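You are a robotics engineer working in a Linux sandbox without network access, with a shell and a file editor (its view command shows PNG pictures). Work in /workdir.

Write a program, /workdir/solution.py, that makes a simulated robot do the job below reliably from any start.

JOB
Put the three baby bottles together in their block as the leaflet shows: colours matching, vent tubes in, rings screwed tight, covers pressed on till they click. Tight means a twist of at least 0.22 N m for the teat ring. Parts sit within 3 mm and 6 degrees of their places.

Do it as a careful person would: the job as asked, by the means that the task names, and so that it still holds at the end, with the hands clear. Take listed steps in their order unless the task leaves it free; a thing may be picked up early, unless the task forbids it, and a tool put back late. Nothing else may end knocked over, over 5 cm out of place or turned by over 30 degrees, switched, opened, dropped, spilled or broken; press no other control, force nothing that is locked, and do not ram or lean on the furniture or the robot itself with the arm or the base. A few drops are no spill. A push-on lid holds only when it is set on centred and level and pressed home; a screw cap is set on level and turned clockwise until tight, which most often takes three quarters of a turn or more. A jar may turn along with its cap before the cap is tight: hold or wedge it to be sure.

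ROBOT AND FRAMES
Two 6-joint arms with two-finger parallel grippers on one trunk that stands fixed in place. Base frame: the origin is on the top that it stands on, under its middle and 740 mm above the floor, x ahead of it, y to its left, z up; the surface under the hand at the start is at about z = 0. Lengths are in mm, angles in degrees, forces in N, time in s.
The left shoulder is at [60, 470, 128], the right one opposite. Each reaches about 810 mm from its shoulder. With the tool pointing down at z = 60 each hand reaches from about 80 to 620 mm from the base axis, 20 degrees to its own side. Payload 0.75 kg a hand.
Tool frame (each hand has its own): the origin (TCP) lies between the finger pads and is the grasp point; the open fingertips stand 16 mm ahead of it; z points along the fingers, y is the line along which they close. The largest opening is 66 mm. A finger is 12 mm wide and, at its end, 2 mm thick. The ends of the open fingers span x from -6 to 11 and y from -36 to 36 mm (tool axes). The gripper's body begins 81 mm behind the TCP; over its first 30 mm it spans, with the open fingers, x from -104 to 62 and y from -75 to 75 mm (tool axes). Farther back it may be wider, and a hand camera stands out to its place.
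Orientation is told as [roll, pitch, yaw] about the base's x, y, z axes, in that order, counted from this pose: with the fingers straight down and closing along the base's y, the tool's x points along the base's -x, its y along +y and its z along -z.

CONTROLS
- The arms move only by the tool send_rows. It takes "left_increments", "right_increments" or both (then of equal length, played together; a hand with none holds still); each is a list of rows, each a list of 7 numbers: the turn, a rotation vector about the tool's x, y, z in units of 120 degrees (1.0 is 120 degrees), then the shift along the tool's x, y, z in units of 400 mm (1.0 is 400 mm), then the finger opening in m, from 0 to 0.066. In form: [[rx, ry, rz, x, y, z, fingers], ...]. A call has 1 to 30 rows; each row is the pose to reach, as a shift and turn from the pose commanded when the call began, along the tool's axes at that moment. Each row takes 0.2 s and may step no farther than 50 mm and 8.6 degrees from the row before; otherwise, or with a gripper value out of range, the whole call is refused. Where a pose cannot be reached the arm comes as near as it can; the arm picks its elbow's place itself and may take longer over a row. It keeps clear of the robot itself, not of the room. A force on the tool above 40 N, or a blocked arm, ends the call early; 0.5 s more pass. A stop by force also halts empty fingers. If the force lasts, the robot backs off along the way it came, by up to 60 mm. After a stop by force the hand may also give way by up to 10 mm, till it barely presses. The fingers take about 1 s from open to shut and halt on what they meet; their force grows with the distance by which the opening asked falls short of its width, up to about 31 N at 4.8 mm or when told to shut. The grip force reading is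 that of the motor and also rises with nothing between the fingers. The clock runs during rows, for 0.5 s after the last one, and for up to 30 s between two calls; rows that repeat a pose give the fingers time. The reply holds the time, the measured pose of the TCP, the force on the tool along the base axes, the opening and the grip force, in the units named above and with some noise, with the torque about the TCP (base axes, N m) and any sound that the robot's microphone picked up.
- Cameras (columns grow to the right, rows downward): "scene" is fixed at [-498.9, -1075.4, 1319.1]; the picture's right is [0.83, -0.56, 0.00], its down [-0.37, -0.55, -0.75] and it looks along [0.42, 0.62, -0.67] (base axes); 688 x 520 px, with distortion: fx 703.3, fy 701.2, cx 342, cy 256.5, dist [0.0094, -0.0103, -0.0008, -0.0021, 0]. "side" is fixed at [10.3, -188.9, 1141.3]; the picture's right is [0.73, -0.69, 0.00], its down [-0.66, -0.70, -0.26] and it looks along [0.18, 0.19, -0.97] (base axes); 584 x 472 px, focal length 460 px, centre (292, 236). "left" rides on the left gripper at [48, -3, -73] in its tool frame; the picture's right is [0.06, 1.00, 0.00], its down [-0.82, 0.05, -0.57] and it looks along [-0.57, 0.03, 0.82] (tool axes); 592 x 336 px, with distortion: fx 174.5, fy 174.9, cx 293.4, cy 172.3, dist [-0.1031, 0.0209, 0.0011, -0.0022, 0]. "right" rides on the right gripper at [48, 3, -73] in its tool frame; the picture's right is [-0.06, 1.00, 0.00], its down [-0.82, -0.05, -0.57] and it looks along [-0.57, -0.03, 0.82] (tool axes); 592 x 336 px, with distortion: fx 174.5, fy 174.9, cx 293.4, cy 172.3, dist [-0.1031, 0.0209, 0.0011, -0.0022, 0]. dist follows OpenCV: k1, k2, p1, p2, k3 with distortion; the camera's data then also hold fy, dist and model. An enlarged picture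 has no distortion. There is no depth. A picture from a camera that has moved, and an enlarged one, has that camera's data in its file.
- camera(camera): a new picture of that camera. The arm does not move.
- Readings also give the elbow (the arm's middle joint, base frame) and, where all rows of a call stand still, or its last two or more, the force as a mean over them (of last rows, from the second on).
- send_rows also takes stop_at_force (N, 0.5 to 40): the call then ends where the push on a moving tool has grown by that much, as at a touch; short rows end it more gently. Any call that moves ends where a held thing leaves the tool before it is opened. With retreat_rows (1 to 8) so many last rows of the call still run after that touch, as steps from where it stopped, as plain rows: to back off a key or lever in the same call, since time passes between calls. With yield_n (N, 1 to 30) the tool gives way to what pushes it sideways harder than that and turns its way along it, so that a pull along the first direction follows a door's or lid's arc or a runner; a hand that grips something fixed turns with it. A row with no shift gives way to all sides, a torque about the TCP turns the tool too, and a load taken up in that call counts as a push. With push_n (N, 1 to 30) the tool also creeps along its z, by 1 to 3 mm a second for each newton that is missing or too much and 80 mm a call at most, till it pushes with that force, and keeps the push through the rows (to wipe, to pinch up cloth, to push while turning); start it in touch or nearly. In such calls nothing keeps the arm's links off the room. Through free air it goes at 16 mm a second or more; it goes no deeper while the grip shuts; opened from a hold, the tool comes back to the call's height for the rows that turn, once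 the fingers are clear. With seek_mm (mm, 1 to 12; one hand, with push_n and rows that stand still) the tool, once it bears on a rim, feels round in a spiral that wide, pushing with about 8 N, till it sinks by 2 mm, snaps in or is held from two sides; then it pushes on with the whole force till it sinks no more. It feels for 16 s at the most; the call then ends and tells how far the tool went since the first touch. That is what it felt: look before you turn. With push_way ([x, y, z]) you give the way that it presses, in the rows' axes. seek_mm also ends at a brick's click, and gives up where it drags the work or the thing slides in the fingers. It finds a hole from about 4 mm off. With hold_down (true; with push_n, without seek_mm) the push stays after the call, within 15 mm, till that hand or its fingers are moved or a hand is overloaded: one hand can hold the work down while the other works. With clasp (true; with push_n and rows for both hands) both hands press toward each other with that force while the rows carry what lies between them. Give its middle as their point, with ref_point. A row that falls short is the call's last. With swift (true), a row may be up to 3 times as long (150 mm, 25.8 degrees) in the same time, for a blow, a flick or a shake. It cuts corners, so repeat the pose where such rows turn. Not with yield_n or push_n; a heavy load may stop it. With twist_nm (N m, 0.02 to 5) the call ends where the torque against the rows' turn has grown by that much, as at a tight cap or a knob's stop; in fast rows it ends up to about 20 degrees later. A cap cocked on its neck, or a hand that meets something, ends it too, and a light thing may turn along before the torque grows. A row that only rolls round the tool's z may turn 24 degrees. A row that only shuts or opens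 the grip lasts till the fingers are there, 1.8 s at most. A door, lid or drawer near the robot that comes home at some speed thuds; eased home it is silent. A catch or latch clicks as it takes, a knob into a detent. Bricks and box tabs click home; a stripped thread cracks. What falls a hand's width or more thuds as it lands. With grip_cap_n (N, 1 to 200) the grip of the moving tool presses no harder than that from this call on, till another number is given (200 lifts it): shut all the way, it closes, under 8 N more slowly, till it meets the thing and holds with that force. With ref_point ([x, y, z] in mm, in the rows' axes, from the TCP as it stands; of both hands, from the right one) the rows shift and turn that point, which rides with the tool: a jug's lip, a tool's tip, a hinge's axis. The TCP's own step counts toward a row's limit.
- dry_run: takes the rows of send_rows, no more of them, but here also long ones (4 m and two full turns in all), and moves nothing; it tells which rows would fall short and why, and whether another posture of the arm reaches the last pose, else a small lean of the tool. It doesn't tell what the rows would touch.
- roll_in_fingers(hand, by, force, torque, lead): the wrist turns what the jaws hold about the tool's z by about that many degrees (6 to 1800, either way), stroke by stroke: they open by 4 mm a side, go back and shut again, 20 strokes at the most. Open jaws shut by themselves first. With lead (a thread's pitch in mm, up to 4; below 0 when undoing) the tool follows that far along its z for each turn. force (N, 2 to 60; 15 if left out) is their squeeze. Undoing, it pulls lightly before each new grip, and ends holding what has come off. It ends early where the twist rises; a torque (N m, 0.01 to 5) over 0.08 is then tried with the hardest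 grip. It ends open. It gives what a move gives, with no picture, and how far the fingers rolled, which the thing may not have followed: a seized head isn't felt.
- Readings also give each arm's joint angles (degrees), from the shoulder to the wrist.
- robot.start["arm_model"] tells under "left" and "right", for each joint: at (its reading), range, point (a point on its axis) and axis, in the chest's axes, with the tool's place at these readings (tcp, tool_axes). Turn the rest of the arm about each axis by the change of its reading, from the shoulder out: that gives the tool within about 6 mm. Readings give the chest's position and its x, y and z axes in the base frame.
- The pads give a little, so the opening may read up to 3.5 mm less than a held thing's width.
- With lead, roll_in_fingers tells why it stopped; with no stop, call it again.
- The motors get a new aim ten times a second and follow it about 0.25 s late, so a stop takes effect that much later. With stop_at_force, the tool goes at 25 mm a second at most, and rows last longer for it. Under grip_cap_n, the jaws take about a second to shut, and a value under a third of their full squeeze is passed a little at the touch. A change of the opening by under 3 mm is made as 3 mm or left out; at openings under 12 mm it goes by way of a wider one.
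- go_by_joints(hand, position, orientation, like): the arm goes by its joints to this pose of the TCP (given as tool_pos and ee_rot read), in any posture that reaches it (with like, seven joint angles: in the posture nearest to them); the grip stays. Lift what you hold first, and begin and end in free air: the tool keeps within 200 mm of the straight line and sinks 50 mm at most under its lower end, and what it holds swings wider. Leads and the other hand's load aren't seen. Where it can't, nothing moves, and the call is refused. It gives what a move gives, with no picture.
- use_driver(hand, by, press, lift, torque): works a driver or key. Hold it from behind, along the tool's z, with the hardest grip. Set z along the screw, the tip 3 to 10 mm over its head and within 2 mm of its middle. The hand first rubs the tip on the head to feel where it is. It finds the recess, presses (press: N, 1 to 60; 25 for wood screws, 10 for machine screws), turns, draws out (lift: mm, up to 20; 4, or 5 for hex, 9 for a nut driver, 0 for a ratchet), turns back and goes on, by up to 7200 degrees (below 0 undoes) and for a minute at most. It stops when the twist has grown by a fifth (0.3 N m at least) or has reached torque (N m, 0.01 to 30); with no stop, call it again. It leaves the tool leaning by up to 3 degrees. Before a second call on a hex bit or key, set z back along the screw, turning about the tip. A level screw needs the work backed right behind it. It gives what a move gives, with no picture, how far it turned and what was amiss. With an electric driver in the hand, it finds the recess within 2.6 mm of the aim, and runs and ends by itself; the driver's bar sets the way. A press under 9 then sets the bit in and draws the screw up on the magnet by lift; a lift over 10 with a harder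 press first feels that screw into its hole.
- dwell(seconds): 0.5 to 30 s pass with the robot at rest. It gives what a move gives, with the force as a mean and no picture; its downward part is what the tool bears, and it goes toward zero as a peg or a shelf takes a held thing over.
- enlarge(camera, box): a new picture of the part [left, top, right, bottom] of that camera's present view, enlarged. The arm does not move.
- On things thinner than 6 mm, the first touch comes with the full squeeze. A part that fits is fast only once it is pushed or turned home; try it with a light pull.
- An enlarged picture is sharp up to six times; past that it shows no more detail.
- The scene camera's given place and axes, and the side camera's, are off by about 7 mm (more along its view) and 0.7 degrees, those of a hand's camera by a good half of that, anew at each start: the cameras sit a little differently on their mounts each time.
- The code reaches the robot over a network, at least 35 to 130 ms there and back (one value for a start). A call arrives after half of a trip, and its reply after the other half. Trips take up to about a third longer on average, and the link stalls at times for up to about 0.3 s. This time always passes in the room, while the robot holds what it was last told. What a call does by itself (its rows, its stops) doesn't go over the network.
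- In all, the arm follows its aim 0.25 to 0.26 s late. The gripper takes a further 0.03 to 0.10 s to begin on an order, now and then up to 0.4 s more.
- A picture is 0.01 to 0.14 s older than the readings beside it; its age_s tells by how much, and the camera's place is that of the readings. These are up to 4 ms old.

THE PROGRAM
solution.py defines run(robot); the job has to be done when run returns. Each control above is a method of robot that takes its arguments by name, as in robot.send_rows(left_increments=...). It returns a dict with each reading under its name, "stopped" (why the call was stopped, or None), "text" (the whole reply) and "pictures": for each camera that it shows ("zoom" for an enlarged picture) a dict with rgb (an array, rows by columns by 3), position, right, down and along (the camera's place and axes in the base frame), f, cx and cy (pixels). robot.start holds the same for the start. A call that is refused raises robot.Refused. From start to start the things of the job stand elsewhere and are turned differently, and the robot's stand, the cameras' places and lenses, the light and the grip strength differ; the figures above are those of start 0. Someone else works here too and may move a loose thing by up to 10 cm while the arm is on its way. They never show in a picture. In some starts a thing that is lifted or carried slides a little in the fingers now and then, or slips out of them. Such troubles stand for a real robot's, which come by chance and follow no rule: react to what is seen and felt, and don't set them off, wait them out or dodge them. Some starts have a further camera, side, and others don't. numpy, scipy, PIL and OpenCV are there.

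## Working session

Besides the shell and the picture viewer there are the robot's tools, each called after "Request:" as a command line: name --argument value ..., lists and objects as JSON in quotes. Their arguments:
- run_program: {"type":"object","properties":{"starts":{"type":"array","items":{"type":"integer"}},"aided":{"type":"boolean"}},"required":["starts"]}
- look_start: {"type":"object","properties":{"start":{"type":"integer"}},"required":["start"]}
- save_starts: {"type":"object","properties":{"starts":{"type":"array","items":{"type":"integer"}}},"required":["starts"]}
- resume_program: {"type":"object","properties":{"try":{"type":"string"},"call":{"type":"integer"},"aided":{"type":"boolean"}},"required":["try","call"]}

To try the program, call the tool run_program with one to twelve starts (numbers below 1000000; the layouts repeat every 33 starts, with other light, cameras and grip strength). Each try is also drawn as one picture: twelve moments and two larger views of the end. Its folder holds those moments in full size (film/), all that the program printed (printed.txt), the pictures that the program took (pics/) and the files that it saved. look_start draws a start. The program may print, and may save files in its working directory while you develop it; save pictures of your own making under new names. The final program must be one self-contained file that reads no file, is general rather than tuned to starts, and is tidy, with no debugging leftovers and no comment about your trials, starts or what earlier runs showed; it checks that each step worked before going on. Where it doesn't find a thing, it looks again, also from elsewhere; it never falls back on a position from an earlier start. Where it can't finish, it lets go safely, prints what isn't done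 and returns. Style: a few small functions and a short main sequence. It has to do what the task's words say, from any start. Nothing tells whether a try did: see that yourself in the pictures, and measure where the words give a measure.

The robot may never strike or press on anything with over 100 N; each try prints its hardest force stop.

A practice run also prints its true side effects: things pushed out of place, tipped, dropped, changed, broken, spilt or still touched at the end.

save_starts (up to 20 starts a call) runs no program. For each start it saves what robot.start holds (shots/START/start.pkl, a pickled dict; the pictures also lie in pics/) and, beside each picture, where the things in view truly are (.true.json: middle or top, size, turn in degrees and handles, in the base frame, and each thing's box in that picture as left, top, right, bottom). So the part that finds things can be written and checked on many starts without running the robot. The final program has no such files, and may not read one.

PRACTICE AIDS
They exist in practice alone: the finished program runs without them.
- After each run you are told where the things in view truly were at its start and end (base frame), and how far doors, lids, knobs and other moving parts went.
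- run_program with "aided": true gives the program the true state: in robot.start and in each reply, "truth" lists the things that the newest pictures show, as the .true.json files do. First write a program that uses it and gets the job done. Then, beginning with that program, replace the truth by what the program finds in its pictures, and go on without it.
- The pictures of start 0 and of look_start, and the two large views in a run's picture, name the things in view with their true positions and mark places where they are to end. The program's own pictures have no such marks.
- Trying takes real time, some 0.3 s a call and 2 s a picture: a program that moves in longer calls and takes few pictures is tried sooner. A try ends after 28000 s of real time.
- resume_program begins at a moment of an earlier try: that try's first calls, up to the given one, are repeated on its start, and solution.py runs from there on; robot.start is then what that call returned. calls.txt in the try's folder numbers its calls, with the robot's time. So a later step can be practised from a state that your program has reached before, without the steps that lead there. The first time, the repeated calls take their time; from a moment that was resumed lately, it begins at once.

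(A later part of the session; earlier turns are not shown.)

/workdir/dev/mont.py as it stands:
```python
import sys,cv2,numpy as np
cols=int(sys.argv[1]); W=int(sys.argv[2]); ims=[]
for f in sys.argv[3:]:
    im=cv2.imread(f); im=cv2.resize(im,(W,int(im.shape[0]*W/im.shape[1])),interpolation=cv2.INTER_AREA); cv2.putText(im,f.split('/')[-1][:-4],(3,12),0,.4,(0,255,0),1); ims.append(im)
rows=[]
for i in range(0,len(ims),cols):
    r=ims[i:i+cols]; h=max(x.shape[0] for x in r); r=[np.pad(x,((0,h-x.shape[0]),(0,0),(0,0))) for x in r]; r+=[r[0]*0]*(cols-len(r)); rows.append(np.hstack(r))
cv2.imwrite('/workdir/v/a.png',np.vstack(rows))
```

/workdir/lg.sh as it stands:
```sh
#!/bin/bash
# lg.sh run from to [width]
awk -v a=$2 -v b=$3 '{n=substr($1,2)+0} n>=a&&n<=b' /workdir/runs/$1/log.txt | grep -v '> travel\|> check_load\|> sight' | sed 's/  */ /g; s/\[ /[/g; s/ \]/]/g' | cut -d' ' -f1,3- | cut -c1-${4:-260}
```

```bash
cd /workdir; export OMP_NUM_THREADS=1 OPENBLAS_NUM_THREADS=1; cat dev/rp.py; cat dev/live.py; ./lg.sh 059_start73 135 200 200
```

```text
"""offline replay of a recorded run with the present core"""
import sys,glob,os,pickle,json
sys.path.insert(0,'/workdir/dev')
src=open('/workdir/dev/core.py').read()+open('/workdir/dev/dbg.py').read()
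exec(compile(src,'core+dbg','exec'))
class Fake:
    def __init__(s,run):
        s.dir='/workdir/runs/'+run; s.start,s.rec,s.events=pickle.load(open(s.dir+'/rec.pkl','rb'))
        files=sorted((f for f in glob.glob(s.dir+'/pics/*.png') if not os.path.basename(f).startswith('000_')),key=lambda f:int(os.path.basename(f).split('_')[0]))
        ns=[i+1 for i,r in enumerate(s.rec) if r[0] in('camera','enlarge')]; assert len(ns)==len(files),(len(ns),len(files)); s.file=dict(zip(ns,files))
    def reply(s,**k):
        r=s.rec[s.n][2]; s.n+=1; D.n=s.n; D.truth=r.get('truth') or D.truth
        return dict(r,pictures={c:dict(p,rgb=cv2.imread(s.file[s.n])[:,:,::-1].copy()) for c,p in r['pictures'].items()})
    camera=enlarge=reply
def replay(run,stop=1e9,hook=None,draw=(),first=0):
    R=Fake(run); S=D.scene=Scene(R); fits={}
    fit0,acc0=S.fit,S.accept
    def fit(view,t,*a,**k): fits[t]=f=fit0(view,t,*a,**k); return f
    def acc(view,t,f): fits[t]=f; acc0(view,t,f)
    S.fit,S.accept=fit,acc
    dec=lambda c:S.things[c[1]] if c[0]=='T' else S.arms[c[1]] if c[0]=='A' else S.sought if c[0]=='L' else c[1]
    for n,m,args,*fl in R.events:
        if n>stop: break
        if fl and fl[0]:
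            for t,(t.handled,h,t.seat,t.play,t.fitted,_) in zip(S.things,fl[0]): t.holder=None if h is None else S.things[h]
            S.sought=[t for t,f in zip(S.things,fl[0]) if f[-1]]
        a=[dec(c) for c in args]
        if m=='take':
            if n: a[0].take(R.rec[n-1][2])
        elif m=='look':
            R.n=n; fits.clear(); v=S.look(*a)
            if n+1 in draw: cv2.imwrite('/tmp/r%04d.jpg'%(n+1),overlay(v,fits.items(),2),[1,92])
            if hook: hook(S,n+1,a[0],v,fits,R)
        else: getattr(S,m)(*a)
    return S
def evec(t):
    c=carry(t.pose(),(0,0,MID[t.kind])); L=[u for u in truth_list(D.truth) if u[0]==t.kind]
    if not L: return np.full(3,np.nan),np.nan
    u=min(L,key=lambda u:norm(u[1]-c)); return c-u[1],u[2]['tilt']
"""Put three vented baby bottles together in their block.

Lengths are in mm and angles in degrees. A pose is a 4 x 4 matrix. The hand cameras feed one Kalman
filter that holds the poses of all parts together with the errors of both arms.
"""
import contextlib
import functools
import itertools

import cv2
import numpy as np

DEG = np.pi / 180


# ---------------------------------------------------------------- geometry

def pose(shift=(0, 0, 0), turn=(0, 0, 0)):
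    """The pose with this origin and this rotation vector."""
    T = np.eye(4)
    T[:3, :3], T[:3, 3] = cv2.Rodrigues(np.multiply(turn, DEG))[0], shift
    return T


def spin(axis, angle):
    """Turns about the x, y or z axis (0, 1, 2), for one angle or an array of them."""
    angle = np.multiply(angle, DEG)
    T = np.zeros(angle.shape + (4, 4))
    i, j = (axis + 1) % 3, (axis + 2) % 3
    T[..., axis, axis] = T[..., 3, 3] = 1
    T[..., i, i] = T[..., j, j] = np.cos(angle)
    T[..., j, i], T[..., i, j] = np.sin(angle), -np.sin(angle)
    return T


def inv(T):
    return np.linalg.inv(T)


def norm(v):
    return np.sqrt(np.einsum('...i,...i', v, v))


def unit(v):
    return v / np.maximum(norm(v), 1e-9)[..., None]


def carry(T, points):
    """These points, given in the frame T (or in each of an array of frames), in the outer frame."""
    shift = T[:3, 3] if T.ndim == 2 else T[..., None, :3, 3]
    return np.asarray(points, float) @ np.swapaxes(T[..., :3, :3], -1, -2) + shift


def shifted(T, shift):
    """T, or an array of poses, moved by this shift or array of shifts."""
    moves = np.zeros(np.shape(shift)[:-1] + (4, 4))
    moves[..., :3, 3] = shift
    return T + moves


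def rotvec(T):
    return cv2.Rodrigues(np.ascontiguousarray(T[:3, :3]))[0].ravel() / DEG


def nudged(T, step):
    """T shifted by step[:3] and turned about its own origin by step[3:], along the outer axes."""
    moved = pose(turn=step[3:]) @ T
    moved[:3, 3] = T[:3, 3] + step[:3]
    return moved


def step_between(A, B):
    return np.r_[B[:3, 3] - A[:3, 3], rotvec(B[:3, :3] @ A[:3, :3].T)]


def lever(point):
    """Takes a small motion about the base origin to the same motion about this point."""
    x, y, z = np.multiply(point, DEG)
    M = np.eye(6)
    M[:3, 3:] = [[0, z, -y], [-z, 0, x], [y, -x, 0]]
    return M


def aligned(T, axis):
    """T turned about its origin, the shortest way, till its z lies along the axis."""
    across = np.cross(T[:3, 2], axis)
    angle = np.arctan2(norm(across), T[:3, 2] @ axis) / DEG
    return nudged(T, np.r_[0, 0, 0, unit(across) * angle])


def like(T, goal):
    """T moved to the goal's origin and turned, the shortest way, onto the goal's z axis."""
    return shifted(aligned(T, goal[:3, 2]), goal[:3, 3] - T[:3, 3])


def tilt(T):
    return np.arccos(np.clip(T[2, 2], -1, 1)) / DEG


def bell(value, width):
    return np.exp(-(value / width) ** 2 / 2)


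def circle(radius, z, count=48, x=0):
    a = np.linspace(0, 2 * np.pi, count, endpoint=False)
    return np.c_[x + radius * np.cos(a), radius * np.sin(a), np.full(count, z)]


# ---------------------------------------------------------------- kinematics

UP, LEVEL = np.array([(0., 0, 1), (1, 1, 0)])
DOWN = np.diag([-1., 1, -1, 1])
UPPER_ARM, FOREARM, HAND = (59.55, 0, 300), 300, 199.7
LINKS = [(np.eye(4), 2), (np.eye(4), 1), (pose(UPPER_ARM, (0, -90, 0)), 1),
         (pose((FOREARM, 0, 0)), 0), (np.eye(4), 1), (np.eye(4), 0)]
TOOL = spin(1, -90) @ DOWN @ pose((0, 0, HAND))


def frames(q):
    """The frames of the six joints and of the tool, seen from the shoulder."""
    T, chain = np.eye(4), []
    for i, (link, axis) in enumerate(LINKS):
        T = T @ link @ spin(axis, q[..., i])
        chain.append(T)
    return chain + [T @ TOOL]


def joints_for(T):
    """The joint angles for tool poses seen from the shoulder; NaN where they are out of reach."""
    x, y, z = np.moveaxis(T[..., :3, 3] - HAND * T[..., :3, 2], -1, 0)
    upper, crook = norm(UPPER_ARM), np.arctan2(UPPER_ARM[0], UPPER_ARM[2])
    cos = (x * x + y * y + z * z - upper ** 2 - FOREARM ** 2) / (2 * upper * FOREARM)
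    bend = np.arccos(np.where(np.abs(cos) < 1, cos, np.nan))
    lean = np.arctan2(np.hypot(x, y), z) - np.arctan2(FOREARM * np.sin(bend), upper + FOREARM * cos)
    q = np.array([np.arctan2(y, x), lean - crook, bend + crook]) / DEG
    M = spin(1, 90 - q[1] - q[2]) @ spin(2, -q[0]) @ T @ inv(TOOL)
    wrist = np.array([np.arctan2(M[..., 1, 0], -M[..., 2, 0]), np.arccos(np.clip(M[..., 0, 0], -1, 1)),
                      np.arctan2(M[..., 0, 1], M[..., 0, 2])]) / DEG
    return np.moveaxis(np.concatenate([q, wrist]), 0, -1)


def joint_axes(q):
    """A point on each joint's axis and its direction, seen from the shoulder."""
    chain = frames(q)
    return (np.array([T[:3, 3] for T in chain[:6]]),
            np.array([T[:3, axis] for T, (_, axis) in zip(chain, LINKS)]))


def gravity_load(q):
    """How strongly the hand's weight turns each joint."""
    points, axes = joint_axes(q)
    return (np.cross(carry(frames(q)[6], (0, 0, -130)) - points, -UP) * axes).sum(1) / 300


# ---------------------------------------------------------------- Kalman filter

class Belief:
    """The joint uncertainty of all estimated poses."""
    SIZE = 162

    def __init__(self):
        self.cov, self.nodes, self.used = np.zeros((self.SIZE, self.SIZE)), [], 0

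    def enter(self, node, count):
        self.nodes.append(node)
        self.used += count
        return np.arange(self.used - count, self.used)

    def forget(self, slot, sigma, keep=0.0):
        """Lets these unknowns drift toward the given spread; with keep=0 they start afresh."""
        self.cov[slot] *= keep
        self.cov[:, slot] *= keep
        self.cov[slot, slot] += np.square(sigma) * (1 - keep ** 2)

    def loosen(self, slot, sigma):
        self.cov[slot, slot] += np.square(sigma)

    def spread(self, node, viewer=None):
        """The covariance of a node's pose, as seen from the viewer or else from the base."""
        rows = node.rows(viewer)
        return rows @ self.cov @ rows.T

    def surprise(self, node, viewer, seen, root):
        """By how many standard deviations a sighting differs from what is believed."""
        rows, miss = root @ node.rows(viewer), root @ step_between(node.pose(), viewer.pose() @ seen)
        return np.sqrt(miss @ inv(rows @ self.cov @ rows.T + np.eye(6)) @ miss)

    def observe(self, node, viewer, seen, root):
        """Takes in that the viewer saw the node at the pose `seen`; root' root is the information."""
        total = np.zeros(self.SIZE)
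        for _ in range(3):
            rows = root @ node.rows(viewer)
            miss = root @ step_between(node.pose(), viewer.pose() @ seen) + rows @ total
            shared = self.cov @ rows.T
            gain = shared @ inv(rows @ shared + np.eye(6))
            step = gain @ miss - total
            total += step
            for each in self.nodes:
                each.nudge(step[each.slot])
        self.cov -= gain @ shared.T
        self.cov = (self.cov + self.cov.T) / 2


class Node:
    """An estimated pose that rides on a parent node, or on the base if it has none."""

    def __init__(self, belief, parent, local, sigma):
        self.belief, self.slot = belief, belief.enter(self, len(sigma))
        self.attach(parent, local, sigma)

    def attach(self, parent, local, sigma):
        self.parent, self.local = parent, local
        self.belief.forget(self.slot, sigma)

    def outer(self):
        return self.parent.pose() if self.parent else np.eye(4)

    def pose(self):
        return self.outer() @ self.local

    def place(self):
        return self.pose()[:3, 3]

    def nudge(self, step):
        self.local = nudged(self.local, step)

    def own_motions(self):
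        return lever(-self.place()) @ np.kron(np.eye(2), self.outer()[:3, :3])

    def motions(self):
        """How each unknown moves this node, about the base origin."""
        J = self.parent.motions() if self.parent else np.zeros((6, Belief.SIZE))
        J[:, self.slot] = self.own_motions()
        return J

    def rows(self, viewer):
        return lever(self.place()) @ (self.motions() - (viewer.motions() if viewer else 0))


class Thing(Node):
    """Something that the cameras look for.

    Its credit grows with each sighting; at 0 its place is unknown. Its play is how a bump can move it.
    It is elusive if it was seen once and a look round the table has not found it again.
    A part belongs on a seat, which is a pose in the frame of its holder. Its patience is how often
    the hand feels for that seat before it looks anew.
    """

    def __init__(self, belief, kind, colour, parent=None, sigma=np.zeros(6)):
        super().__init__(belief, parent, np.eye(4), sigma)
        self.kind, self.colour, self.convincing = kind, colour, CONVINCING.get(kind)
        self.credit, self.seen_from, self.play = 0, np.zeros(3), np.zeros(6)
        self.shown, self.seen, self.elusive, self.handled, self.fitted = 0, False, False, False, False
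        self.holder, self.seat, self.patience, self.turned = None, None, 11, 0

    def known(self):
        return self.credit > 0 and (not isinstance(self.parent, Thing) or self.parent.known())

    def perched(self):
        """Whether this is a ring or a cover that only rests on its holder as yet."""
        return self.kind in ('ring', 'cover') and isinstance(self.parent, Thing) and not (self.fitted or self.turned)

    def rides_on(self, other):
        return isinstance(self.parent, Thing) and (self.parent is other or self.parent.rides_on(other))


class Linkage(Node):
    """An arm's joints, each with an unknown offset and an unknown sag under its load."""

    def __init__(self, belief, shoulder):
        super().__init__(belief, shoulder, np.eye(4), [.8, .8, .8, 1.8, 1.8, 2, 0, .4, .6, .5, .5, 0])
        self.errors = np.zeros(12)

    def read(self, q, tool):
        self.q, self.load = q, gravity_load(q)
        self.rest = inv(frames(q)[6]) @ tool
        self.nudge(0)

    def error(self, load):
        return self.errors[:6] + self.errors[6:] * load

    def nudge(self, step):
        self.errors += step
        self.true_q = self.q + self.error(self.load)
        self.local = frames(self.true_q)[6] @ self.rest

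    def own_motions(self):
        points, axes = joint_axes(self.true_q)
        points, axes = carry(self.outer(), points), axes @ self.outer()[:3, :3].T
        J = np.c_[np.cross(points, axes) * DEG, axes].T
        return np.c_[J, J * self.load]


# ---------------------------------------------------------------- what the parts look like

POCKETS = (-95, 0, 95)

# Colour classes: hue, its tolerance, least saturation.
HUES = dict(green=(97, 50, .25), purple=(297, 52, .22), orange=(22, 16, .45), wood=(27, 16, .42),
            blue=(205, 25, .18), cream=(40, 22, .12))
COLOURS = ('green', 'orange', 'purple')

# Things made of boxes: the pose of each box's underside, its half length, half width and height.
BOXES = dict(block=[(pose(), 145, 45, 30)], leaflet=[(pose(turn=(-27, 0, 0)), 210, 2, 297)],
             stand=[(pose(), 100, 35, 5), (pose((0, 0, 79)), 100, 20, 5),
                    (pose((98, 0, 0)), 2, 20, 80), (pose((-98, 0, 0)), 2, 20, 80)])
# Round parts, as (radius, height) profiles: pieces whose silhouettes show, each with the colour inside.
SILHOUETTES = dict(
    bottle=[('own', [(27.2, 30), (27.2, 78)])],
    tube=[('own', [(3.8, 1), (3.8, 70)]), ('own', [(17.7, 70.5), (17.7, 73.2)]),
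          ('own', [(6.7, 73), (6.7, 83.7), (5.7, 84.7)])],
    ring=[('own', [(24.4, 0), (24.4, 12)]), ('cream', [(5, 46.7), (6, 49), (3, 52.7)])],
    cover=[('own', [(23.9, 0), (24.1, 28), (20.9, 39.8), (11.4, 48.1), (2, 48.5)])])
# Circles that show as edges: colour outside, radius, height.
RIMS = dict(bottle=[('own', 27.2, 78), ('any', 18.5, 112), ('any', 15.7, 112)], ring=[('own', 16.9, 18)])
# A bottle that lies, or is seen from the side, shows its foot, shoulder and neck instead of its mouth.
SIDE_VIEW = [('own', [(26.6, 30), (26.6, 79)]), ('any', [(24.9, 0), (26.9, 2), (26.9, 30)]),
             ('any', [(26.9, 79), (26.9, 86), (17.7, 100.5)]), ('any', [(17.7, 100.5), (17.7, 112)])]
# Opaque cylinders: radius, bottom, top.
OPAQUE = dict(bottle=[(27, 30, 78)], tube=[(4, 0, 70), (18, 70.5, 73), (7, 73, 85)],
              ring=[(24.4, 0, 12), (21, 12, 18), (16.8, 18, 26), (13, 26, 33), (8, 33, 39), (5, 39, 52)],
              cover=[(24, 0, 32), (19.5, 32, 42), (10, 42, 47.5)])
HAZY = dict(OPAQUE, bottle=[(31, 0, 30), (28, 30, 95), (18.5, 95, 112)])
# One finger in the tool frame, y counted from its pad: edges with their outward side, and its shadow.
FINGER_EDGES = [((8.1, 1.9, 15.9), (14.2, 14.7, -14), (1, .3, .3), 14),
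                ((8.1, -.1, 15.9), (-1.7, -.1, 15.9), (0, -1, .3), 4),
< truncated lines 366-1865 >
...False; t0=time.time(); troubles=[]; events=[]; inside=0
def log(*a): print('#%d %.0fs'%(D.n,D.clock)+'  '*D.depth,*a,file=D.log,flush=True)
def name(x):
    if isinstance(x,Thing): return '%s%s'%(x.kind,x.colour[0].upper() if x.kind in('bottle','ring') else D.scene.parts(x.kind).index(x) if x.kind in('tube','cover') else '')
    if isinstance(x,Arm): return x.side
    if isinstance(x,np.ndarray): return str(x[:3,3])+'t%.0f'%tilt(x@DOWN if x[2,2]<0 else x) if x.shape==(4,4) else str(x) if x.size<7 else ''
    if isinstance(x,(int,float,str)): return str(x)
    if callable(x): return x.__name__
    return ''
class Wrap:
    def __init__(s,robot): s.robot=robot; s.start=robot.start; s.Refused=robot.Refused; D.truth=robot.start.get('truth',[])
    def __getstate__(s): return {}
    def __getattr__(s,nm):
        if nm.startswith('__') or nm=='robot': raise AttributeError
        def f(**k):
            if D.n>=CAP: raise SystemError('call cap')
            r=getattr(s.robot,nm)(**k); D.n+=1; D.clock=r.get('clock',D.clock); D.last=r
            D.rec.append((nm,k,{a:(b if a!='pictures' else {c:{e:g for e,g in d.items() if e!='rgb'} for c,d in b.items()}) for a,b in r.items()}))
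            if r.get('truth'): D.truth=r['truth']
            if nm=='send_rows':
                side='left' if 'left_increments' in k else 'right'
                extra=[l for l in r['text'].split('\n') if (not l.startswith(('clock','left','right','chest')) or 'out of reach' in l) and l.strip()]
                log('. %s%d p%s F%s Tz%.2f gap%.1f'%(side[0],len(k[side+'_increments']),np.array(r[side+'_tool_pos']),np.round(r[side+'_wrist_force']).astype(int),r[side+'_torque'][2],r[side+'_finger_gap']),{a:b for a,b in k.items() if 'incr' not in a} or '',' | '.join(extra)[:200])
            return r
        return f
def truth_list(truth):
    out=[]
    for t in truth:
        if t['name'] not in NAMES: continue
        k=NAMES[t['name']]; c=np.array(t['centre'],float)
        if k=='leaflet': c=carry(pose(c*[1,1,0],(0,0,t['yaw'])),(0,-96.5,0))
        out.append((k,c,t))
    return out
def err(t):
    c=carry(t.pose(),(0,0,MID[t.kind])); L=[u for u in truth_list(D.truth) if u[0]==t.kind]
    if not L: return ''
    u=min(L,key=lambda u:norm(u[1]-c)); return ' e%s t%.0f/%d'%(np.round(c-u[1]).astype(int),tilt(t.pose()),u[2]['tilt'])
def overlay(view,fits,k=1.5):
    im=np.clip(view.image[:,:,::-1],0,255)*(.6+.4*view.open[:,:,None]); im=cv2.resize(im.astype(np.uint8),None,fx=k,fy=k,interpolation=cv2.INTER_CUBIC)
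    for th,f in fits:
        if hasattr(f.edges,'weight'):
            for u,w in zip(f.edges.pixels,f.edges.weight): cv2.circle(im,tuple(np.int32(((u+.5)*k-.5)*16)),13,((0,255,255) if th.seen else (255,128,0)) if w>.4 else (0,0,255),-1,cv2.LINE_AA,4)
            if th.kind!='fingers': cv2.putText(im,'%s %.2f'%(name(th),f.share),tuple(np.int32(f.edges.pixels.max(0)*k)),0,.38,(255,255,0),1)
    cv2.putText(im,'#%d'%D.n,(4,16),0,.55,(255,255,255),2)
    return im
def traced(fn):
    @functools.wraps(fn)
    def g(*a,**k):
        log('>',fn.__name__,' '.join(filter(None,map(name,a)))); D.depth+=1
        try: r=fn(*a,**k)
        except Trouble as e:
            if not hasattr(e,'told'): e.told=True; log('!! TROUBLE',e); D.troubles.append('#%d %s'%(D.n,e))
            raise
        finally: D.depth-=1
        if isinstance(r,(bool,np.bool_)): log('<',r)
        return r
    return g
def patch():
    G=globals()
    for nm in TRACE:
        if '.' in nm: c,m=nm.split('.'); hasattr(G[c],m) and setattr(G[c],m,traced(getattr(G[c],m)))
        elif nm in G: G[nm]=traced(G[nm])
    fit0,accept0,look0,trim0,insist0,init0=Scene.fit,Scene.accept,Scene.look,Arm.home_in,insist,Scene.__init__
    def init(s,*a): D.scene=s; init0(s,*a)
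    def fit(s,view,thing,*a,**k): f=fit0(s,view,thing,*a,**k); D.fits[thing]=f; return f
    def accept(s,view,thing,f): D.fits[thing]=f; accept0(s,view,thing,f)
    def look(s,arm,*a,**k):
        D.fits={}; before={t:t.credit for t in s.things}; v=look0(s,arm,*a,**k); cv2.imwrite('o%04d.jpg'%D.n,overlay(v,D.fits.items()),[1,88]); out=[]
        for t,f in D.fits.items():
            if t.kind=='fingers': continue
            near=norm((t.place()-carry(arm.tool.pose(),(0,0,20)))[:2])<75 or t is arm.held; changed=bool(before[t])!=bool(t.credit) or t.credit<before[t]
            if near or changed:
                L=inv(arm.tool.pose())@t.pose() if t is arm.held else t.local if t.parent else t.pose()
                out.append('%s%s%s %.2f v%.1f s%.1f %s%s%s'%('' if t.seen else '-',name(t),'(c%d>%d)'%(before[t],t.credit) if changed else '',f.share,f.shown,getattr(f,'stretch',0),L[:3,3],' ax%s'%(L[:2,2]/DEG) if t.parent else '',err(t)))
        log('look',arm.side[0],'; '.join(out)); return v
    def trim(s,T,point,*a):
        m0=s.miss(T,point); trim0(s,T,point,*a); log('home',m0,'->',s.miss(T,point))
    feel0,let0=feel_down,let_go
    def low(scene,arm,T,point,*a):
        f0=arm.follow
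        m=__import__('re').search(r'start(\d+)',os.getcwd()); fails=FAILS.get(int(m[1]) if m else -1,{})
        if fails.get(arm.held.kind,0)>0 and arm.held.holder and norm(carry(T,point)-arm.held.holder.pose()[:3,:3]@arm.held.seat[:3,3]-arm.held.holder.place())<90: fails[arm.held.kind]-=1; raise Trouble('forced failure')
        def f(*b): f0(*b); log('   at',arm.miss(T,point),'lead',a[1][:2])
        arm.follow=f
        try: return feel0(scene,arm,T,point,*a)
        finally: del arm.follow
    def let(scene,arm,holder=None):
        if arm.held: log('LOWER',name(arm.held),'[]',True)
        return let0(scene,arm,holder)
    G['feel_down'],G['let_go']=low,let
    travel0=Scene.travel; m=__import__('re').search(r'start(\d+)',os.getcwd()); drops=dict(DROPS.get(int(m[1]) if m else -1,{})); log('cwd',os.getcwd(),drops)
    spills=list(SPILLS.get(int(m[1]) if m else -1,[]))
    def travel(s,arm,T):
        if arm.held and arm.held.kind in drops:
            part=drops.pop(arm.held.kind); log('FORCED DROP',name(arm.held),part)
            if part: q=route(arm,T,s.obstacles(),135); arm.follow([q[0],q[0]+part*(q[1]-q[0])])
            arm.open_to(66); arm.opening=0; arm.send([arm.aim]*8); raise Trouble('the arm stopped: forced drop')
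        if arm.held and arm.held.kind in TOPPLE and not getattr(arm.held,'toppled',0):
            arm.held.toppled=1; P=arm.tool.pose(); a=TOPPLE[arm.held.kind]; a=a.pop(0) if isinstance(a,list) else a
            G=np.array([shifted(pose(P[:3,3])@spin(2,h)@spin(1,a)@spin(2,-h)@pose(-P[:3,3])@P,dz*UP) for h in range(0,360,30) for dz in (-25,-10,10)])
            q=arm.joints(G); room,height=clearance(arm,q,s.obstacles(),66,arm.held); c=strain(q)+crowding(room)+crowding(height)+np.abs(q-arm.q).max(1)/60+G[:,2,3]/15
            if np.isfinite(np.nanmin(c)):
                log('FORCED TOPPLE',name(arm.held),a); arm.glide(G[np.nanargmin(c)])
                arm.open_to(66); arm.glide(arm.tool.pose()@pose(-50*UP)); arm.opening=0; arm.send([arm.aim]*8); raise Trouble('the arm stopped: forced drop')
        r=travel0(s,arm,T)
        if arm.held and spills and spills[0][0]==arm.held.kind and norm(((T-s.block.pose())[:2,3]))<140:
            off=s.block.pose()[:3,:3]@np.array(spills.pop(0)[1],float); log('FORCED SPILL',name(arm.held),off)
            arm.glide(shifted(T,off)); arm.open_to(66); arm.opening=0; arm.send([arm.aim]*8); raise Trouble('the arm stopped: forced drop')
        return r
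    Scene.travel=travel
    def ins(scene,step,*a):
        if D.step<SKIP or D.step in SKIPS: D.step+=1; return
        pickle.dump(scene,open('ck%d.pkl'%D.step,'wb')); log('=== step',D.step,step,'real %.0f'%(time.time()-D.t0)); D.step+=1
        if D.step>STOP: raise Trouble('stop')
        return insist0(scene,step,*a)
    def flags():
        S=D.scene; return [(t.handled,S.things.index(t.holder) if t.holder else None,t.seat,t.play,t.fitted,t in S.sought) for t in S.things]
    def event(cls,m):
        f0=getattr(cls,m)
        def f(s,*a):
            code=lambda x:('T',D.scene.things.index(x)) if isinstance(x,Thing) else ('A',D.scene.arms.index(x)) if isinstance(x,Arm) else ('L',len(x)) if m=='look' and isinstance(x,list) and isinstance(x[0],Thing) else ('V',x)
            top=not D.inside; D.inside+=1
            if top and hasattr(D.scene,'things'): D.events.append((D.n,m,[('A',D.scene.arms.index(s))] if cls is Arm else [code(x) for x in a],flags() if m=='look' else None))
            try: return f0(s,*a)
            finally: D.inside-=1
        setattr(cls,m,f)
    Scene.fit,Scene.accept,Scene.look,Arm.home_in,G['insist'],Scene.__init__=fit,accept,look,trim,ins,init
    event(Arm,'take')
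    for m in 'look lose doubt expect shake grasp release settle'.split(): event(Scene,m)
TRACE='peek sight check_load reach_for pick put let_go install stroke screw click_on recover inspect Scene.park Scene.travel Scene.lose fit_next withdraw'.split()
real_run=run; SKIP=0; STOP=99; CAP=1000; DROPS={}; FAILS={}; SPILLS={}; RESUME=None; TOPPLE={}; SKIPS=()
m=__import__('re').search(r'start(\d+)',os.getcwd()); ST=int(m[1]) if m else -1
def run(robot):
    D.log=open('log.txt','w'); patch(); w=Wrap(robot)
    if RESUME:
        class U(pickle.Unpickler):
            def find_class(s,m,n): return globals()[n] if n in globals() and not m.startswith('numpy') else super().find_class(m,n)
        S=D.scene=U(open(RESUME,'rb')).load(); S.robot=w
        for a in S.arms: a.robot=w
        Scene.__new__=lambda c,*a:S; Scene.__init__=lambda *a:None
    try: real_run(w)
    except Exception: log(traceback.format_exc()); print(traceback.format_exc()[-500:])
    finally:
        pickle.dump((robot.start,D.rec,D.events),open('rec.pkl','wb'))
        print('calls %d clock %.0f real %.0f steps %d troubles %d'%(D.n,D.clock,time.time()-D.t0,D.step,len(D.troubles)),'; '.join(D.troubles)[:300])
CAP=380
if ST in(73,74,77): STOP=3; TOPPLE=dict(bottle=[35,45,55])
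if ST==681: CAP=700; STOP=9; SKIPS=(3,4,5)
if ST==76: SKIP=3; STOP=6; TOPPLE=dict(tube=[25,35,45])

#135 . l16 p[287.7 99.8 98.2] F[-1 3 -2] Tz-0.05 gap65.6 
#136 look l bottleO 0.67 v1.0 s0.7 [342.3 61.8 26.6] e[2 3 -1] t90/90
#137 . l11 p[288.1 100.2 61.6] F[1 0 -2] Tz-0.02 gap65.6 
#138 look l bottleO 0.68 v0.9 s0.7 [342.2 62. 26.6] e[2 3 0] t90/90
#139 . l10 p[288.9 99.8 40.9] F[1 -1 -2] Tz-0.04 gap65.6 
#139 home [0. 0.4 21.2] -> [0.4 -0. 0.5]
#140 . l1 p[288.9 99.7 41.] F[-1 0 -1] Tz-0.03 gap52.7 {'grip_cap_n': 200} 
#141 . l12 p[288.1 100.8 95.1] F[-1 2 -2] Tz-0.09 gap52.7 
#142 look l bottleO 0.73 v0.8 s0.7 [59.9 -0.2 11.] ax[-57.3 0.2] e[2 4 0] t89/90
#142 > put left [243. 146.8 27.]t90 [273.9 95.3 37.7]t5
#143 . l30 p[271.3 94.3 92.8] F[-5 6 -2] Tz0.13 gap52.7 
#144 . l6 p[269.3 95.5 92.9] F[2 -2 -2] Tz-0.01 gap52.7 
#145 look l bottleO 0.63 v0.8 s0.9 [59.6 -0.2 11.8] ax[-57.3 0.2] e[2 3 -1] t90/91
#146 . l11 p[269.5 94.9 52.] F[0 0 0] Tz0.01 gap52.7 
#147 look l bottleO 0.60 v0.8 s1.3 [59.3 -0.6 12.4] ax[-57.3 0.5] e[3 3 -1] t90/91
#147 home [-0.4 -0.6 -0.9] -> [-0.4 -0.6 -0.9]
#148 . l18 p[270.3 94.5 42.9] F[2 0 -1] Tz-0.04 gap52.7 
#148 at [0.3 -1. -0.9] lead [0. 0.]
#148 LOWER bottleO [] True
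#148 > let_go left
#149 . l1 p[270.4 94.3 42.9] F[2 -1 0] Tz-0.03 gap65.6 
#150 . l12 p[273.4 95.4 102.5] F[3 -6 0] Tz0.05 gap65.6 
#151 look l bottleO 0.62 v1.0 s0.8 [243.2 146.3 26.6] e[3 2 0] t90/90
#151 > pick right bottleO [297.6 49.5 33.6]t60 [0. 0. 55.]
#151 > reach_for right bottleO [297.6 49.5 33.6]t60 58
#151 > park left
#152 . l27 p[267.3 459.7 319.4] F[-2 0 -3] Tz-0.04 gap65.6 
#153 . r30 p[320.9 6. 103.8] F[2 1 2] Tz0.13 gap57.8 
#154 . r10 p[316.9 5.1 62.7] F[1 0 -2] Tz-0.01 gap57.8 
#155 look r 
#156 . r11 p[299.1 33.2 43.3] F[0 -1 -1] Tz-0.03 gap57.8 
#157 look r 
#157 !! TROUBLE a bottle is not where it was
#157 > recover 
#158 . r3 p[299.4 33.6 44.] F[1 1 -1] Tz0.06 gap57.8 
#158 > let_go right
#159 . r1 p[299.4 33.8 44.4] F[2 3 -1] Tz-0.06 gap66.0 
#160 . r12 p[325.3 -12.8 72.4] F[-2 -1 -2] Tz-0.01 gap66.0 
#160 > fit_next bottle
#160 > inspect [261.2 113.4 0.] 45 270
#161 . r21 p[292.3 -3. 273.6] F[3 4 1] Tz0.04 gap66.0 
#162 look r bottleO 0.67 v1.0 s4.7 [295.6 54.2 20.8] e[0 8 -7] t90/90
#163 look r 
#164 look r 
#164 > install bottleO block
#164 > pick right bottleO [297. 50.2 31.4]t61 [0. 0. 55.]
#164 > reach_for right bottleO [297. 50.2 31.4]t61 58
#165 . r22 p[317.2 3.7 60.3] F[3 1 -2] Tz-0.06 gap57.8 
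#166 look r 
#167 . r11 p[297.7 33.2 43.6] F[-2 -1 -2] Tz-0.10 gap57.8 
#168 look r 
#168 !! TROUBLE a bottle is not where it was
#168 > recover 
#169 . r3 p[297.5 33.3 44.8] F[-2 -2 0] Tz-0.06 gap57.8 
#169 > let_go right
#170 . r1 p[299.5 33.7 44.1] F[3 4 -2] Tz0.11 gap66.0 
#171 . r12 p[325.2 -12. 73.8] F[-2 -1 -1] Tz-0.03 gap66.0 
#171 > fit_next bottle
#171 > inspect [261.5 114.8 0.] 45 270
#172 . r21 p[291.9 -3. 272.8] F[2 2 1] Tz0.02 gap66.0 
#173 look r bottleO 0.64 v1.0 s4.5 [295.8 55.8 20.3] e[0 9 -7] t90/90
#174 look r 
#175 look r 
#175 > install bottleO block
#175 > pick right bottleO [296.6 51. 31.5]t61 [0. 0. 55.]
#175 > reach_for right bottleO [296.6 51. 31.5]t61 58
#176 . r22 p[316. 3.6 59.2] F[-1 0 -1] Tz-0.04 gap57.8 
#177 look r 
#177 !! TROUBLE a bottle is not where it was
#177 > recover 
#178 . r3 p[315.7 4.1 59.7] F[3 2 -1] Tz-0.02 gap57.8 
#178 > let_go right
#179 . r1 p[315.7 3.4 59.] F[-1 0 -2] Tz-0.10 gap66.0 
#180 . r12 p[342.2 -42.5 86.] F[3 2 -1] Tz0.13 gap66.0 
#180 > withdraw 
#180 > park right
#181 . r30 p[271.2 -472.3 320.7] F[5 1 5] Tz0.11 gap66.0 
#182 . r10 p[268.1 -474.1 318.9] F[1 1 1] Tz0.02 gap66.0 
#182 > fit_next bottle
#182 > inspect [262.6 114.5 0.] 45 270
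#183 . l24 p[198.7 132.4 269.1] F[1 -4 1] Tz0.01 gap65.6 
#184 look l tube0 1.00 v1.0 s0.4 [178.7 134.9 -0.5] e[2 4 -1] t0/0
#185 look l tube0 1.00 v1.0 s0.5 [178.7 134.8 -0.5] e[1 4 -1] t0/0
#186 look l bottleO 0.77 v1.0 s0.3 [241.5 147.7 28.6] e[1 4 1] t91/90; tube0 0.99 v1.0 s0.7 [178.7 134.8 -0.5] e[2 4 -1] t0/0
#186 > install bottleO block
#186 > pick right bottleO [296.1 51. 34.8]t61 [0. 0. 55.]
#186 > reach_for right bottleO [296.1 51. 34.8]t61 58
#186 > park left
#187 . l24 p[270. 458.1 320.8] F[0 0 -1] Tz0.03 gap65.6 
#188 . r30 p[319.4 4.7 107.2] F[1 1 3] Tz0.09 gap57.8 
#189 . r10 p[315.4 3.1 66.7] F[0 0 0] Tz0.02 gap57.8 
#190 look r 
#191 . r11 p[299.6 32.2 43.9] F[1 1 -1] Tz0.12 gap57.8 
#192 look r 
#192 !! TROUBLE a bottle is not where it was
#192 > recover 
#193 . r3 p[300. 32.6 44.3] F[4 4 -1] Tz0.11 gap57.8 
#193 > let_go right
#194 . r1 p[299.4 32.1 44.8] F[-1 -1 -1] Tz-0.13 gap66.0 
#195 . r12 p[324.6 -13.4 73.7] F[0 0 -1] Tz0.00 gap66.0 
#195 > fit_next bottle
#195 > inspect [260. 114.6 0.] 45 270
#196 . r21 p[310.1 3.5 273.2] F[-2 -3 -3] Tz-0.05 gap66.0 
#197 look r bottleO 0.66 v1.0 s4.5 [294.8 56.7 19.6] e[-1 10 -8] t91/90
#198 look r 
#199 look r 
#199 > install bottleO block
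#199 > pick right bottleO [296.4 51. 31.8]t61 [0. 0. 55.]
#199 > reach_for right bottleO [296.4 51. 31.8]t61 58
#200 . r22 p[316.9 4.1 59.8] F[4 4 -3] Tz0.08 gap57.8 
```

```bash
cd /workdir; cat src/10_geom.py src/30_arm.py
```

```text
"""Put three vented baby bottles together in their block.

Lengths are in mm and angles in degrees. A pose is a 4 x 4 matrix. The hand cameras feed one Kalman
filter that holds the poses of all parts together with the errors of both arms.
"""
import contextlib
import functools
import itertools

import cv2
import numpy as np

DEG = np.pi / 180


# ---------------------------------------------------------------- geometry

def pose(shift=(0, 0, 0), turn=(0, 0, 0)):
    """The pose with this origin and this rotation vector."""
    T = np.eye(4)
    T[:3, :3], T[:3, 3] = cv2.Rodrigues(np.multiply(turn, DEG))[0], shift
    return T


def spin(axis, angle):
    """Turns about the x, y or z axis (0, 1, 2), for one angle or an array of them."""
    angle = np.multiply(angle, DEG)
    T = np.zeros(angle.shape + (4, 4))
    i, j = (axis + 1) % 3, (axis + 2) % 3
    T[..., axis, axis] = T[..., 3, 3] = 1
    T[..., i, i] = T[..., j, j] = np.cos(angle)
    T[..., j, i], T[..., i, j] = np.sin(angle), -np.sin(angle)
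    return T


def inv(T):
    return np.linalg.inv(T)


def norm(v):
    return np.sqrt(np.einsum('...i,...i', v, v))


def unit(v):
    return v / np.maximum(norm(v), 1e-9)[..., None]


def carry(T, points):
    """These points, given in the frame T (or in each of an array of frames), in the outer frame."""
    shift = T[:3, 3] if T.ndim == 2 else T[..., None, :3, 3]
    return np.asarray(points, float) @ np.swapaxes(T[..., :3, :3], -1, -2) + shift


def shifted(T, shift):
    """T, or an array of poses, moved by this shift or array of shifts."""
    moves = np.zeros(np.shape(shift)[:-1] + (4, 4))
    moves[..., :3, 3] = shift
    return T + moves


def rotvec(T):
    return cv2.Rodrigues(np.ascontiguousarray(T[:3, :3]))[0].ravel() / DEG


def nudged(T, step):
    """T shifted by step[:3] and turned about its own origin by step[3:], along the outer axes."""
    moved = pose(turn=step[3:]) @ T
    moved[:3, 3] = T[:3, 3] + step[:3]
    return moved


def step_between(A, B):
    return np.r_[B[:3, 3] - A[:3, 3], rotvec(B[:3, :3] @ A[:3, :3].T)]


def lever(point):
    """Takes a small motion about the base origin to the same motion about this point."""
    x, y, z = np.multiply(point, DEG)
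    M = np.eye(6)
    M[:3, 3:] = [[0, z, -y], [-z, 0, x], [y, -x, 0]]
    return M


def aligned(T, axis):
    """T turned about its origin, the shortest way, till its z lies along the axis."""
    across = np.cross(T[:3, 2], axis)
    angle = np.arctan2(norm(across), T[:3, 2] @ axis) / DEG
    return nudged(T, np.r_[0, 0, 0, unit(across) * angle])


def like(T, goal):
    """T moved to the goal's origin and turned, the shortest way, onto the goal's z axis."""
    return shifted(aligned(T, goal[:3, 2]), goal[:3, 3] - T[:3, 3])


def tilt(T):
    return np.arccos(np.clip(T[2, 2], -1, 1)) / DEG


def bell(value, width):
    return np.exp(-(value / width) ** 2 / 2)


def circle(radius, z, count=48, x=0):
    a = np.linspace(0, 2 * np.pi, count, endpoint=False)
    return np.c_[x + radius * np.cos(a), radius * np.sin(a), np.full(count, z)]


# ---------------------------------------------------------------- kinematics

UP, LEVEL = np.array([(0., 0, 1), (1, 1, 0)])
DOWN = np.diag([-1., 1, -1, 1])
UPPER_ARM, FOREARM, HAND = (59.55, 0, 300), 300, 199.7
LINKS = [(np.eye(4), 2), (np.eye(4), 1), (pose(UPPER_ARM, (0, -90, 0)), 1),
         (pose((FOREARM, 0, 0)), 0), (np.eye(4), 1), (np.eye(4), 0)]
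TOOL = spin(1, -90) @ DOWN @ pose((0, 0, HAND))


def frames(q):
    """The frames of the six joints and of the tool, seen from the shoulder."""
    T, chain = np.eye(4), []
    for i, (link, axis) in enumerate(LINKS):
        T = T @ link @ spin(axis, q[..., i])
        chain.append(T)
    return chain + [T @ TOOL]


def joints_for(T):
    """The joint angles for tool poses seen from the shoulder; NaN where they are out of reach."""
    x, y, z = np.moveaxis(T[..., :3, 3] - HAND * T[..., :3, 2], -1, 0)
    upper, crook = norm(UPPER_ARM), np.arctan2(UPPER_ARM[0], UPPER_ARM[2])
    cos = (x * x + y * y + z * z - upper ** 2 - FOREARM ** 2) / (2 * upper * FOREARM)
    bend = np.arccos(np.where(np.abs(cos) < 1, cos, np.nan))
    lean = np.arctan2(np.hypot(x, y), z) - np.arctan2(FOREARM * np.sin(bend), upper + FOREARM * cos)
    q = np.array([np.arctan2(y, x), lean - crook, bend + crook]) / DEG
    M = spin(1, 90 - q[1] - q[2]) @ spin(2, -q[0]) @ T @ inv(TOOL)
    wrist = np.array([np.arctan2(M[..., 1, 0], -M[..., 2, 0]), np.arccos(np.clip(M[..., 0, 0], -1, 1)),
                      np.arctan2(M[..., 0, 1], M[..., 0, 2])]) / DEG
    return np.moveaxis(np.concatenate([q, wrist]), 0, -1)


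def joint_axes(q):
    """A point on each joint's axis and its direction, seen from the shoulder."""
    chain = frames(q)
    return (np.array([T[:3, 3] for T in chain[:6]]),
            np.array([T[:3, axis] for T, (_, axis) in zip(chain, LINKS)]))


def gravity_load(q):
    """How strongly the hand's weight turns each joint."""
    points, axes = joint_axes(q)
    return (np.cross(carry(frames(q)[6], (0, 0, -130)) - points, -UP) * axes).sum(1) / 300


# ---------------------------------------------------------------- Kalman filter

class Belief:
    """The joint uncertainty of all estimated poses."""
    SIZE = 162

    def __init__(self):
        self.cov, self.nodes, self.used = np.zeros((self.SIZE, self.SIZE)), [], 0

    def enter(self, node, count):
        self.nodes.append(node)
        self.used += count
        return np.arange(self.used - count, self.used)

    def forget(self, slot, sigma, keep=0.0):
        """Lets these unknowns drift toward the given spread; with keep=0 they start afresh."""
        self.cov[slot] *= keep
        self.cov[:, slot] *= keep
        self.cov[slot, slot] += np.square(sigma) * (1 - keep ** 2)

    def loosen(self, slot, sigma):
        self.cov[slot, slot] += np.square(sigma)

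    def spread(self, node, viewer=None):
        """The covariance of a node's pose, as seen from the viewer or else from the base."""
        rows = node.rows(viewer)
        return rows @ self.cov @ rows.T

    def surprise(self, node, viewer, seen, root):
        """By how many standard deviations a sighting differs from what is believed."""
        rows, miss = root @ node.rows(viewer), root @ step_between(node.pose(), viewer.pose() @ seen)
        return np.sqrt(miss @ inv(rows @ self.cov @ rows.T + np.eye(6)) @ miss)

    def observe(self, node, viewer, seen, root):
        """Takes in that the viewer saw the node at the pose `seen`; root' root is the information."""
        total = np.zeros(self.SIZE)
        for _ in range(3):
            rows = root @ node.rows(viewer)
            miss = root @ step_between(node.pose(), viewer.pose() @ seen) + rows @ total
            shared = self.cov @ rows.T
            gain = shared @ inv(rows @ shared + np.eye(6))
            step = gain @ miss - total
            total += step
            for each in self.nodes:
                each.nudge(step[each.slot])
        self.cov -= gain @ shared.T
        self.cov = (self.cov + self.cov.T) / 2


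class Node:
    """An estimated pose that rides on a parent node, or on the base if it has none."""

    def __init__(self, belief, parent, local, sigma):
        self.belief, self.slot = belief, belief.enter(self, len(sigma))
        self.attach(parent, local, sigma)

    def attach(self, parent, local, sigma):
        self.parent, self.local = parent, local
        self.belief.forget(self.slot, sigma)

    def outer(self):
        return self.parent.pose() if self.parent else np.eye(4)

    def pose(self):
        return self.outer() @ self.local

    def place(self):
        return self.pose()[:3, 3]

    def nudge(self, step):
        self.local = nudged(self.local, step)

    def own_motions(self):
        return lever(-self.place()) @ np.kron(np.eye(2), self.outer()[:3, :3])

    def motions(self):
        """How each unknown moves this node, about the base origin."""
        J = self.parent.motions() if self.parent else np.zeros((6, Belief.SIZE))
        J[:, self.slot] = self.own_motions()
        return J

    def rows(self, viewer):
        return lever(self.place()) @ (self.motions() - (viewer.motions() if viewer else 0))


class Thing(Node):
    """Something that the cameras look for.

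    Its credit grows with each sighting; at 0 its place is unknown. Its play is how a bump can move it.
    It is elusive if it was seen once and a look round the table has not found it again.
    A part belongs on a seat, which is a pose in the frame of its holder. Its patience is how often
    the hand feels for that seat before it looks anew.
    """

    def __init__(self, belief, kind, colour, parent=None, sigma=np.zeros(6)):
        super().__init__(belief, parent, np.eye(4), sigma)
        self.kind, self.colour, self.convincing = kind, colour, CONVINCING.get(kind)
        self.credit, self.seen_from, self.play = 0, np.zeros(3), np.zeros(6)
        self.shown, self.seen, self.elusive, self.handled, self.fitted = 0, False, False, False, False
        self.holder, self.seat, self.patience, self.turned = None, None, 11, 0

    def known(self):
        return self.credit > 0 and (not isinstance(self.parent, Thing) or self.parent.known())

    def perched(self):
        """Whether this is a ring or a cover that only rests on its holder as yet."""
        return self.kind in ('ring', 'cover') and isinstance(self.parent, Thing) and not (self.fitted or self.turned)

    def rides_on(self, other):
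        return isinstance(self.parent, Thing) and (self.parent is other or self.parent.rides_on(other))


class Linkage(Node):
    """An arm's joints, each with an unknown offset and an unknown sag under its load."""

    def __init__(self, belief, shoulder):
        super().__init__(belief, shoulder, np.eye(4), [.8, .8, .8, 1.8, 1.8, 2, 0, .4, .6, .5, .5, 0])
        self.errors = np.zeros(12)

    def read(self, q, tool):
        self.q, self.load = q, gravity_load(q)
        self.rest = inv(frames(q)[6]) @ tool
        self.nudge(0)

    def error(self, load):
        return self.errors[:6] + self.errors[6:] * load

    def nudge(self, step):
        self.errors += step
        self.true_q = self.q + self.error(self.load)
        self.local = frames(self.true_q)[6] @ self.rest

    def own_motions(self):
        points, axes = joint_axes(self.true_q)
        points, axes = carry(self.outer(), points), axes @ self.outer()[:3, :3].T
        J = np.c_[np.cross(points, axes) * DEG, axes].T
        return np.c_[J, J * self.load]


# ---------------------------------------------------------------- arms

OPEN = 66
JOINT_SIGNS = dict(left=np.array([-1, 1, 1, -1, 1, -1]), right=np.ones(6))
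SAG, SLACK = np.array([(0, -.9, -.65, -1.8, -1.3, 0), (0, .35, 0, 0, 0, 0)])
GIVE = np.array([1.33, .216, .23, .73, 1.54, 5.5])
QUIVER, FADE = np.array([.6, 1.8, -1.7, .6, .7, .7]), np.r_[np.linspace(1, .35, 8), 0]
WOBBLE = np.array([.5, .5, .5, .12, .12, .12])


class Trouble(Exception):
    """A step did not work."""


def euler_pose(position, angles):
    roll, pitch, yaw = angles
    return pose(position) @ spin(2, yaw) @ spin(1, pitch) @ spin(0, roll) @ DOWN


def command_for(q):
    """The command under which the soft joints come to rest at these readings."""
    return q + SAG * gravity_load(q) + SLACK


class Arm:
    """One arm: its readings, the estimate of where its tool and camera truly are, and its motions."""

    def __init__(self, robot, belief, side):
        self.robot, self.belief, self.side = robot, belief, side
        self.origin = pose(np.add(robot.start['arm_model'][side]['point'][1], robot.start['chest position']))
        self.shoulder = Node(belief, None, self.origin, [4, 3, 3, .3, .3, 0])
        self.linkage = Linkage(belief, self.shoulder)
        self.tool = Node(belief, self.linkage, np.eye(4), WOBBLE)
        self.q = None
        mount = inv(self.take(robot.start)) @ camera_pose(robot.start['pictures'][side])
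        self.camera = Node(belief, self.tool, mount, [3, 3, 4.5, .35, .35, .45])
        self.fingers = Thing(belief, 'fingers', None, self.tool, [.15, .15, .15, .05, .05, .05])
        self.gains = white_balance(robot.start['pictures'][side]['rgb'])
        self.opening, self.held, self.parked, self.heard, self.barred = OPEN, None, False, '', []
        self.aim = command_for(self.q)

    def take(self, reply):
        """Takes in the readings of a reply, and returns the tool pose that it tells."""
        side = self.side
        self.gap, self.force = reply[side + '_finger_gap'], norm(np.array(reply[side + '_wrist_force']))
        q = np.delete(reply[side + '_joint angles'], 2) * JOINT_SIGNS[side]
        if self.q is not None:
            keep = np.exp(-norm(q - self.q) / 40)
            self.belief.forget(self.tool.slot, WOBBLE, keep)
            self.tool.local = nudged(np.eye(4), keep * step_between(np.eye(4), self.tool.local))
        read = euler_pose(reply[side + '_tool_pos'], reply[side + '_ee_rot'])
        finer = joints_for(inv(self.origin) @ read)
        self.q = finer if np.abs(finer - q).max() < .5 else q
        self.linkage.read(self.q, inv(self.origin) @ read)
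        return read

    def joints(self, T):
        """The joint readings at which the tool truly has these poses."""
        q = joints_for(inv(self.shoulder.local) @ T @ inv(self.tool.local))
        return q - self.linkage.error(self.linkage.load)

    def send(self, aims, **options):
        """Runs through these commanded joint angles, one row each. Tells why the arm stopped early, if it did."""
        for first in range(0, len(aims), 30):
            part = np.array(aims[first:first + 30])
            steps = inv(frames(self.aim)[6]) @ frames(part)[6]
            rows = np.array([[*rotvec(T) / 120, *T[:3, 3] / 400, self.opening / 1000] for T in steps])
            try:
                reply = self.robot.send_rows(**{self.side + '_increments': rows.tolist()}, **options)
            except self.robot.Refused as refusal:
                raise Trouble('a move was refused: %s' % refusal)
            self.aim = part[-1]
            self.take(reply)
            self.heard += ' '.join(line for line in reply['text'].split('\n') if line.startswith('heard'))
            if 'out of reach' in reply['text'] and norm(step_between(frames(self.aim)[6], frames(self.q)[6])[:3]) > 12:
                self.barred.append(self.aim)
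                reply['stopped'] = 'the pose is out of reach'
            if reply['stopped']:
                self.aim = command_for(self.q)
                return reply['stopped']

    def follow(self, path, quivering=False):
        """Moves through these joint readings. A quiver that fades at the end keeps the joints from sticking."""
        if not np.isfinite(path).all():
            raise Trouble('a pose is out of reach')
        aims = [self.aim]
        for q in path:
            goal = command_for(q)
            tools = frames(np.linspace(aims[-1], goal, 9))[6]
            pace = max(norm(step_between(a, b).reshape(2, 3) / [[36], [6.5]]).max() for a, b in zip(tools, tools[1:]))
            aims += list(np.linspace(aims[-1], goal, int(8 * pace) + 2)[1:])
        quiver = np.r_[np.full(len(aims) - 1, quivering), FADE] * np.clip(gravity_load(path[-1])[1] / 1.45, 1, 1.3)
        quiver[-2::-2] *= -1
        stopped = self.send(aims[1:] + aims[-1:] * len(FADE) + np.outer(quiver, QUIVER))
        if stopped:
            raise Trouble('the %s arm stopped: %s' % (self.side, stopped))

    def fly(self, path):
        """Follows a path that ends in free air, where the arm shows what its commands truly come to."""
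        self.follow(path)
        if self.force > 26:
            raise Trouble('the %s arm has met something' % self.side)
        self.aim = self.aim + .3 * (command_for(self.q) - self.aim)

    def line(self, T, stride=22):
        """The joint readings along a straight line to this true pose of the tool."""
        now = self.tool.pose()
        step = step_between(now, T)
        count = int(max(norm(step[:3]) / stride, norm(step[3:]) / 5)) + 1
        return self.joints(np.array([nudged(now, step * (i + 1) / count) for i in range(count)]))

    def miss(self, T, point=(0, 0, 0)):
        """How far a point of the tool frame is from where this pose would have it."""
        return carry(self.tool.pose(), point) - carry(T, point)

    def glide(self, T):
        self.fly(self.line(T))

    def home_in(self, T, point, within):
        """Glides toward a pose till a point of the tool is this near to its place."""
        for _ in range(2):
            if norm(self.miss(T, point) * (1, 1, .4)) > within:
                self.glide(T)

    def press(self, force, path=None, aside=0, **options):
        """Presses down, and aside along the jaws, where the arm stands or all along a path of joint angles."""
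        def aim(q):
            (points, axes), tool = joint_axes(q), frames(q)[6]
            torques = (np.cross(tool[:3, 3] - points, aside * tool[:3, 1] - force * UP) * axes).sum(1)
            return command_for(q) + GIVE * torques / 1000

        aims = [aim(q) for q in ([self.q] if path is None else path)]
        return self.send([*np.linspace(self.aim, aims[0], 4)[1:], *aims[1:]], **options)

    def open_to(self, opening):
        self.opening = opening
        for _ in range(4):
            self.send([self.aim])
            if abs(self.gap - opening) < 3:
                break

    def shut(self, squeeze):
        self.opening = 0
        self.send([self.aim], grip_cap_n=squeeze)
```

```bash
cd /workdir; R=runs/059_start73; python3 dev/mont.py 2 800 $R/o0151.jpg $R/o0155.jpg $R/o0157.jpg $R/o0162.jpg $R/o0249.jpg $R/o0251.jpg
```

```text
(no output)
```

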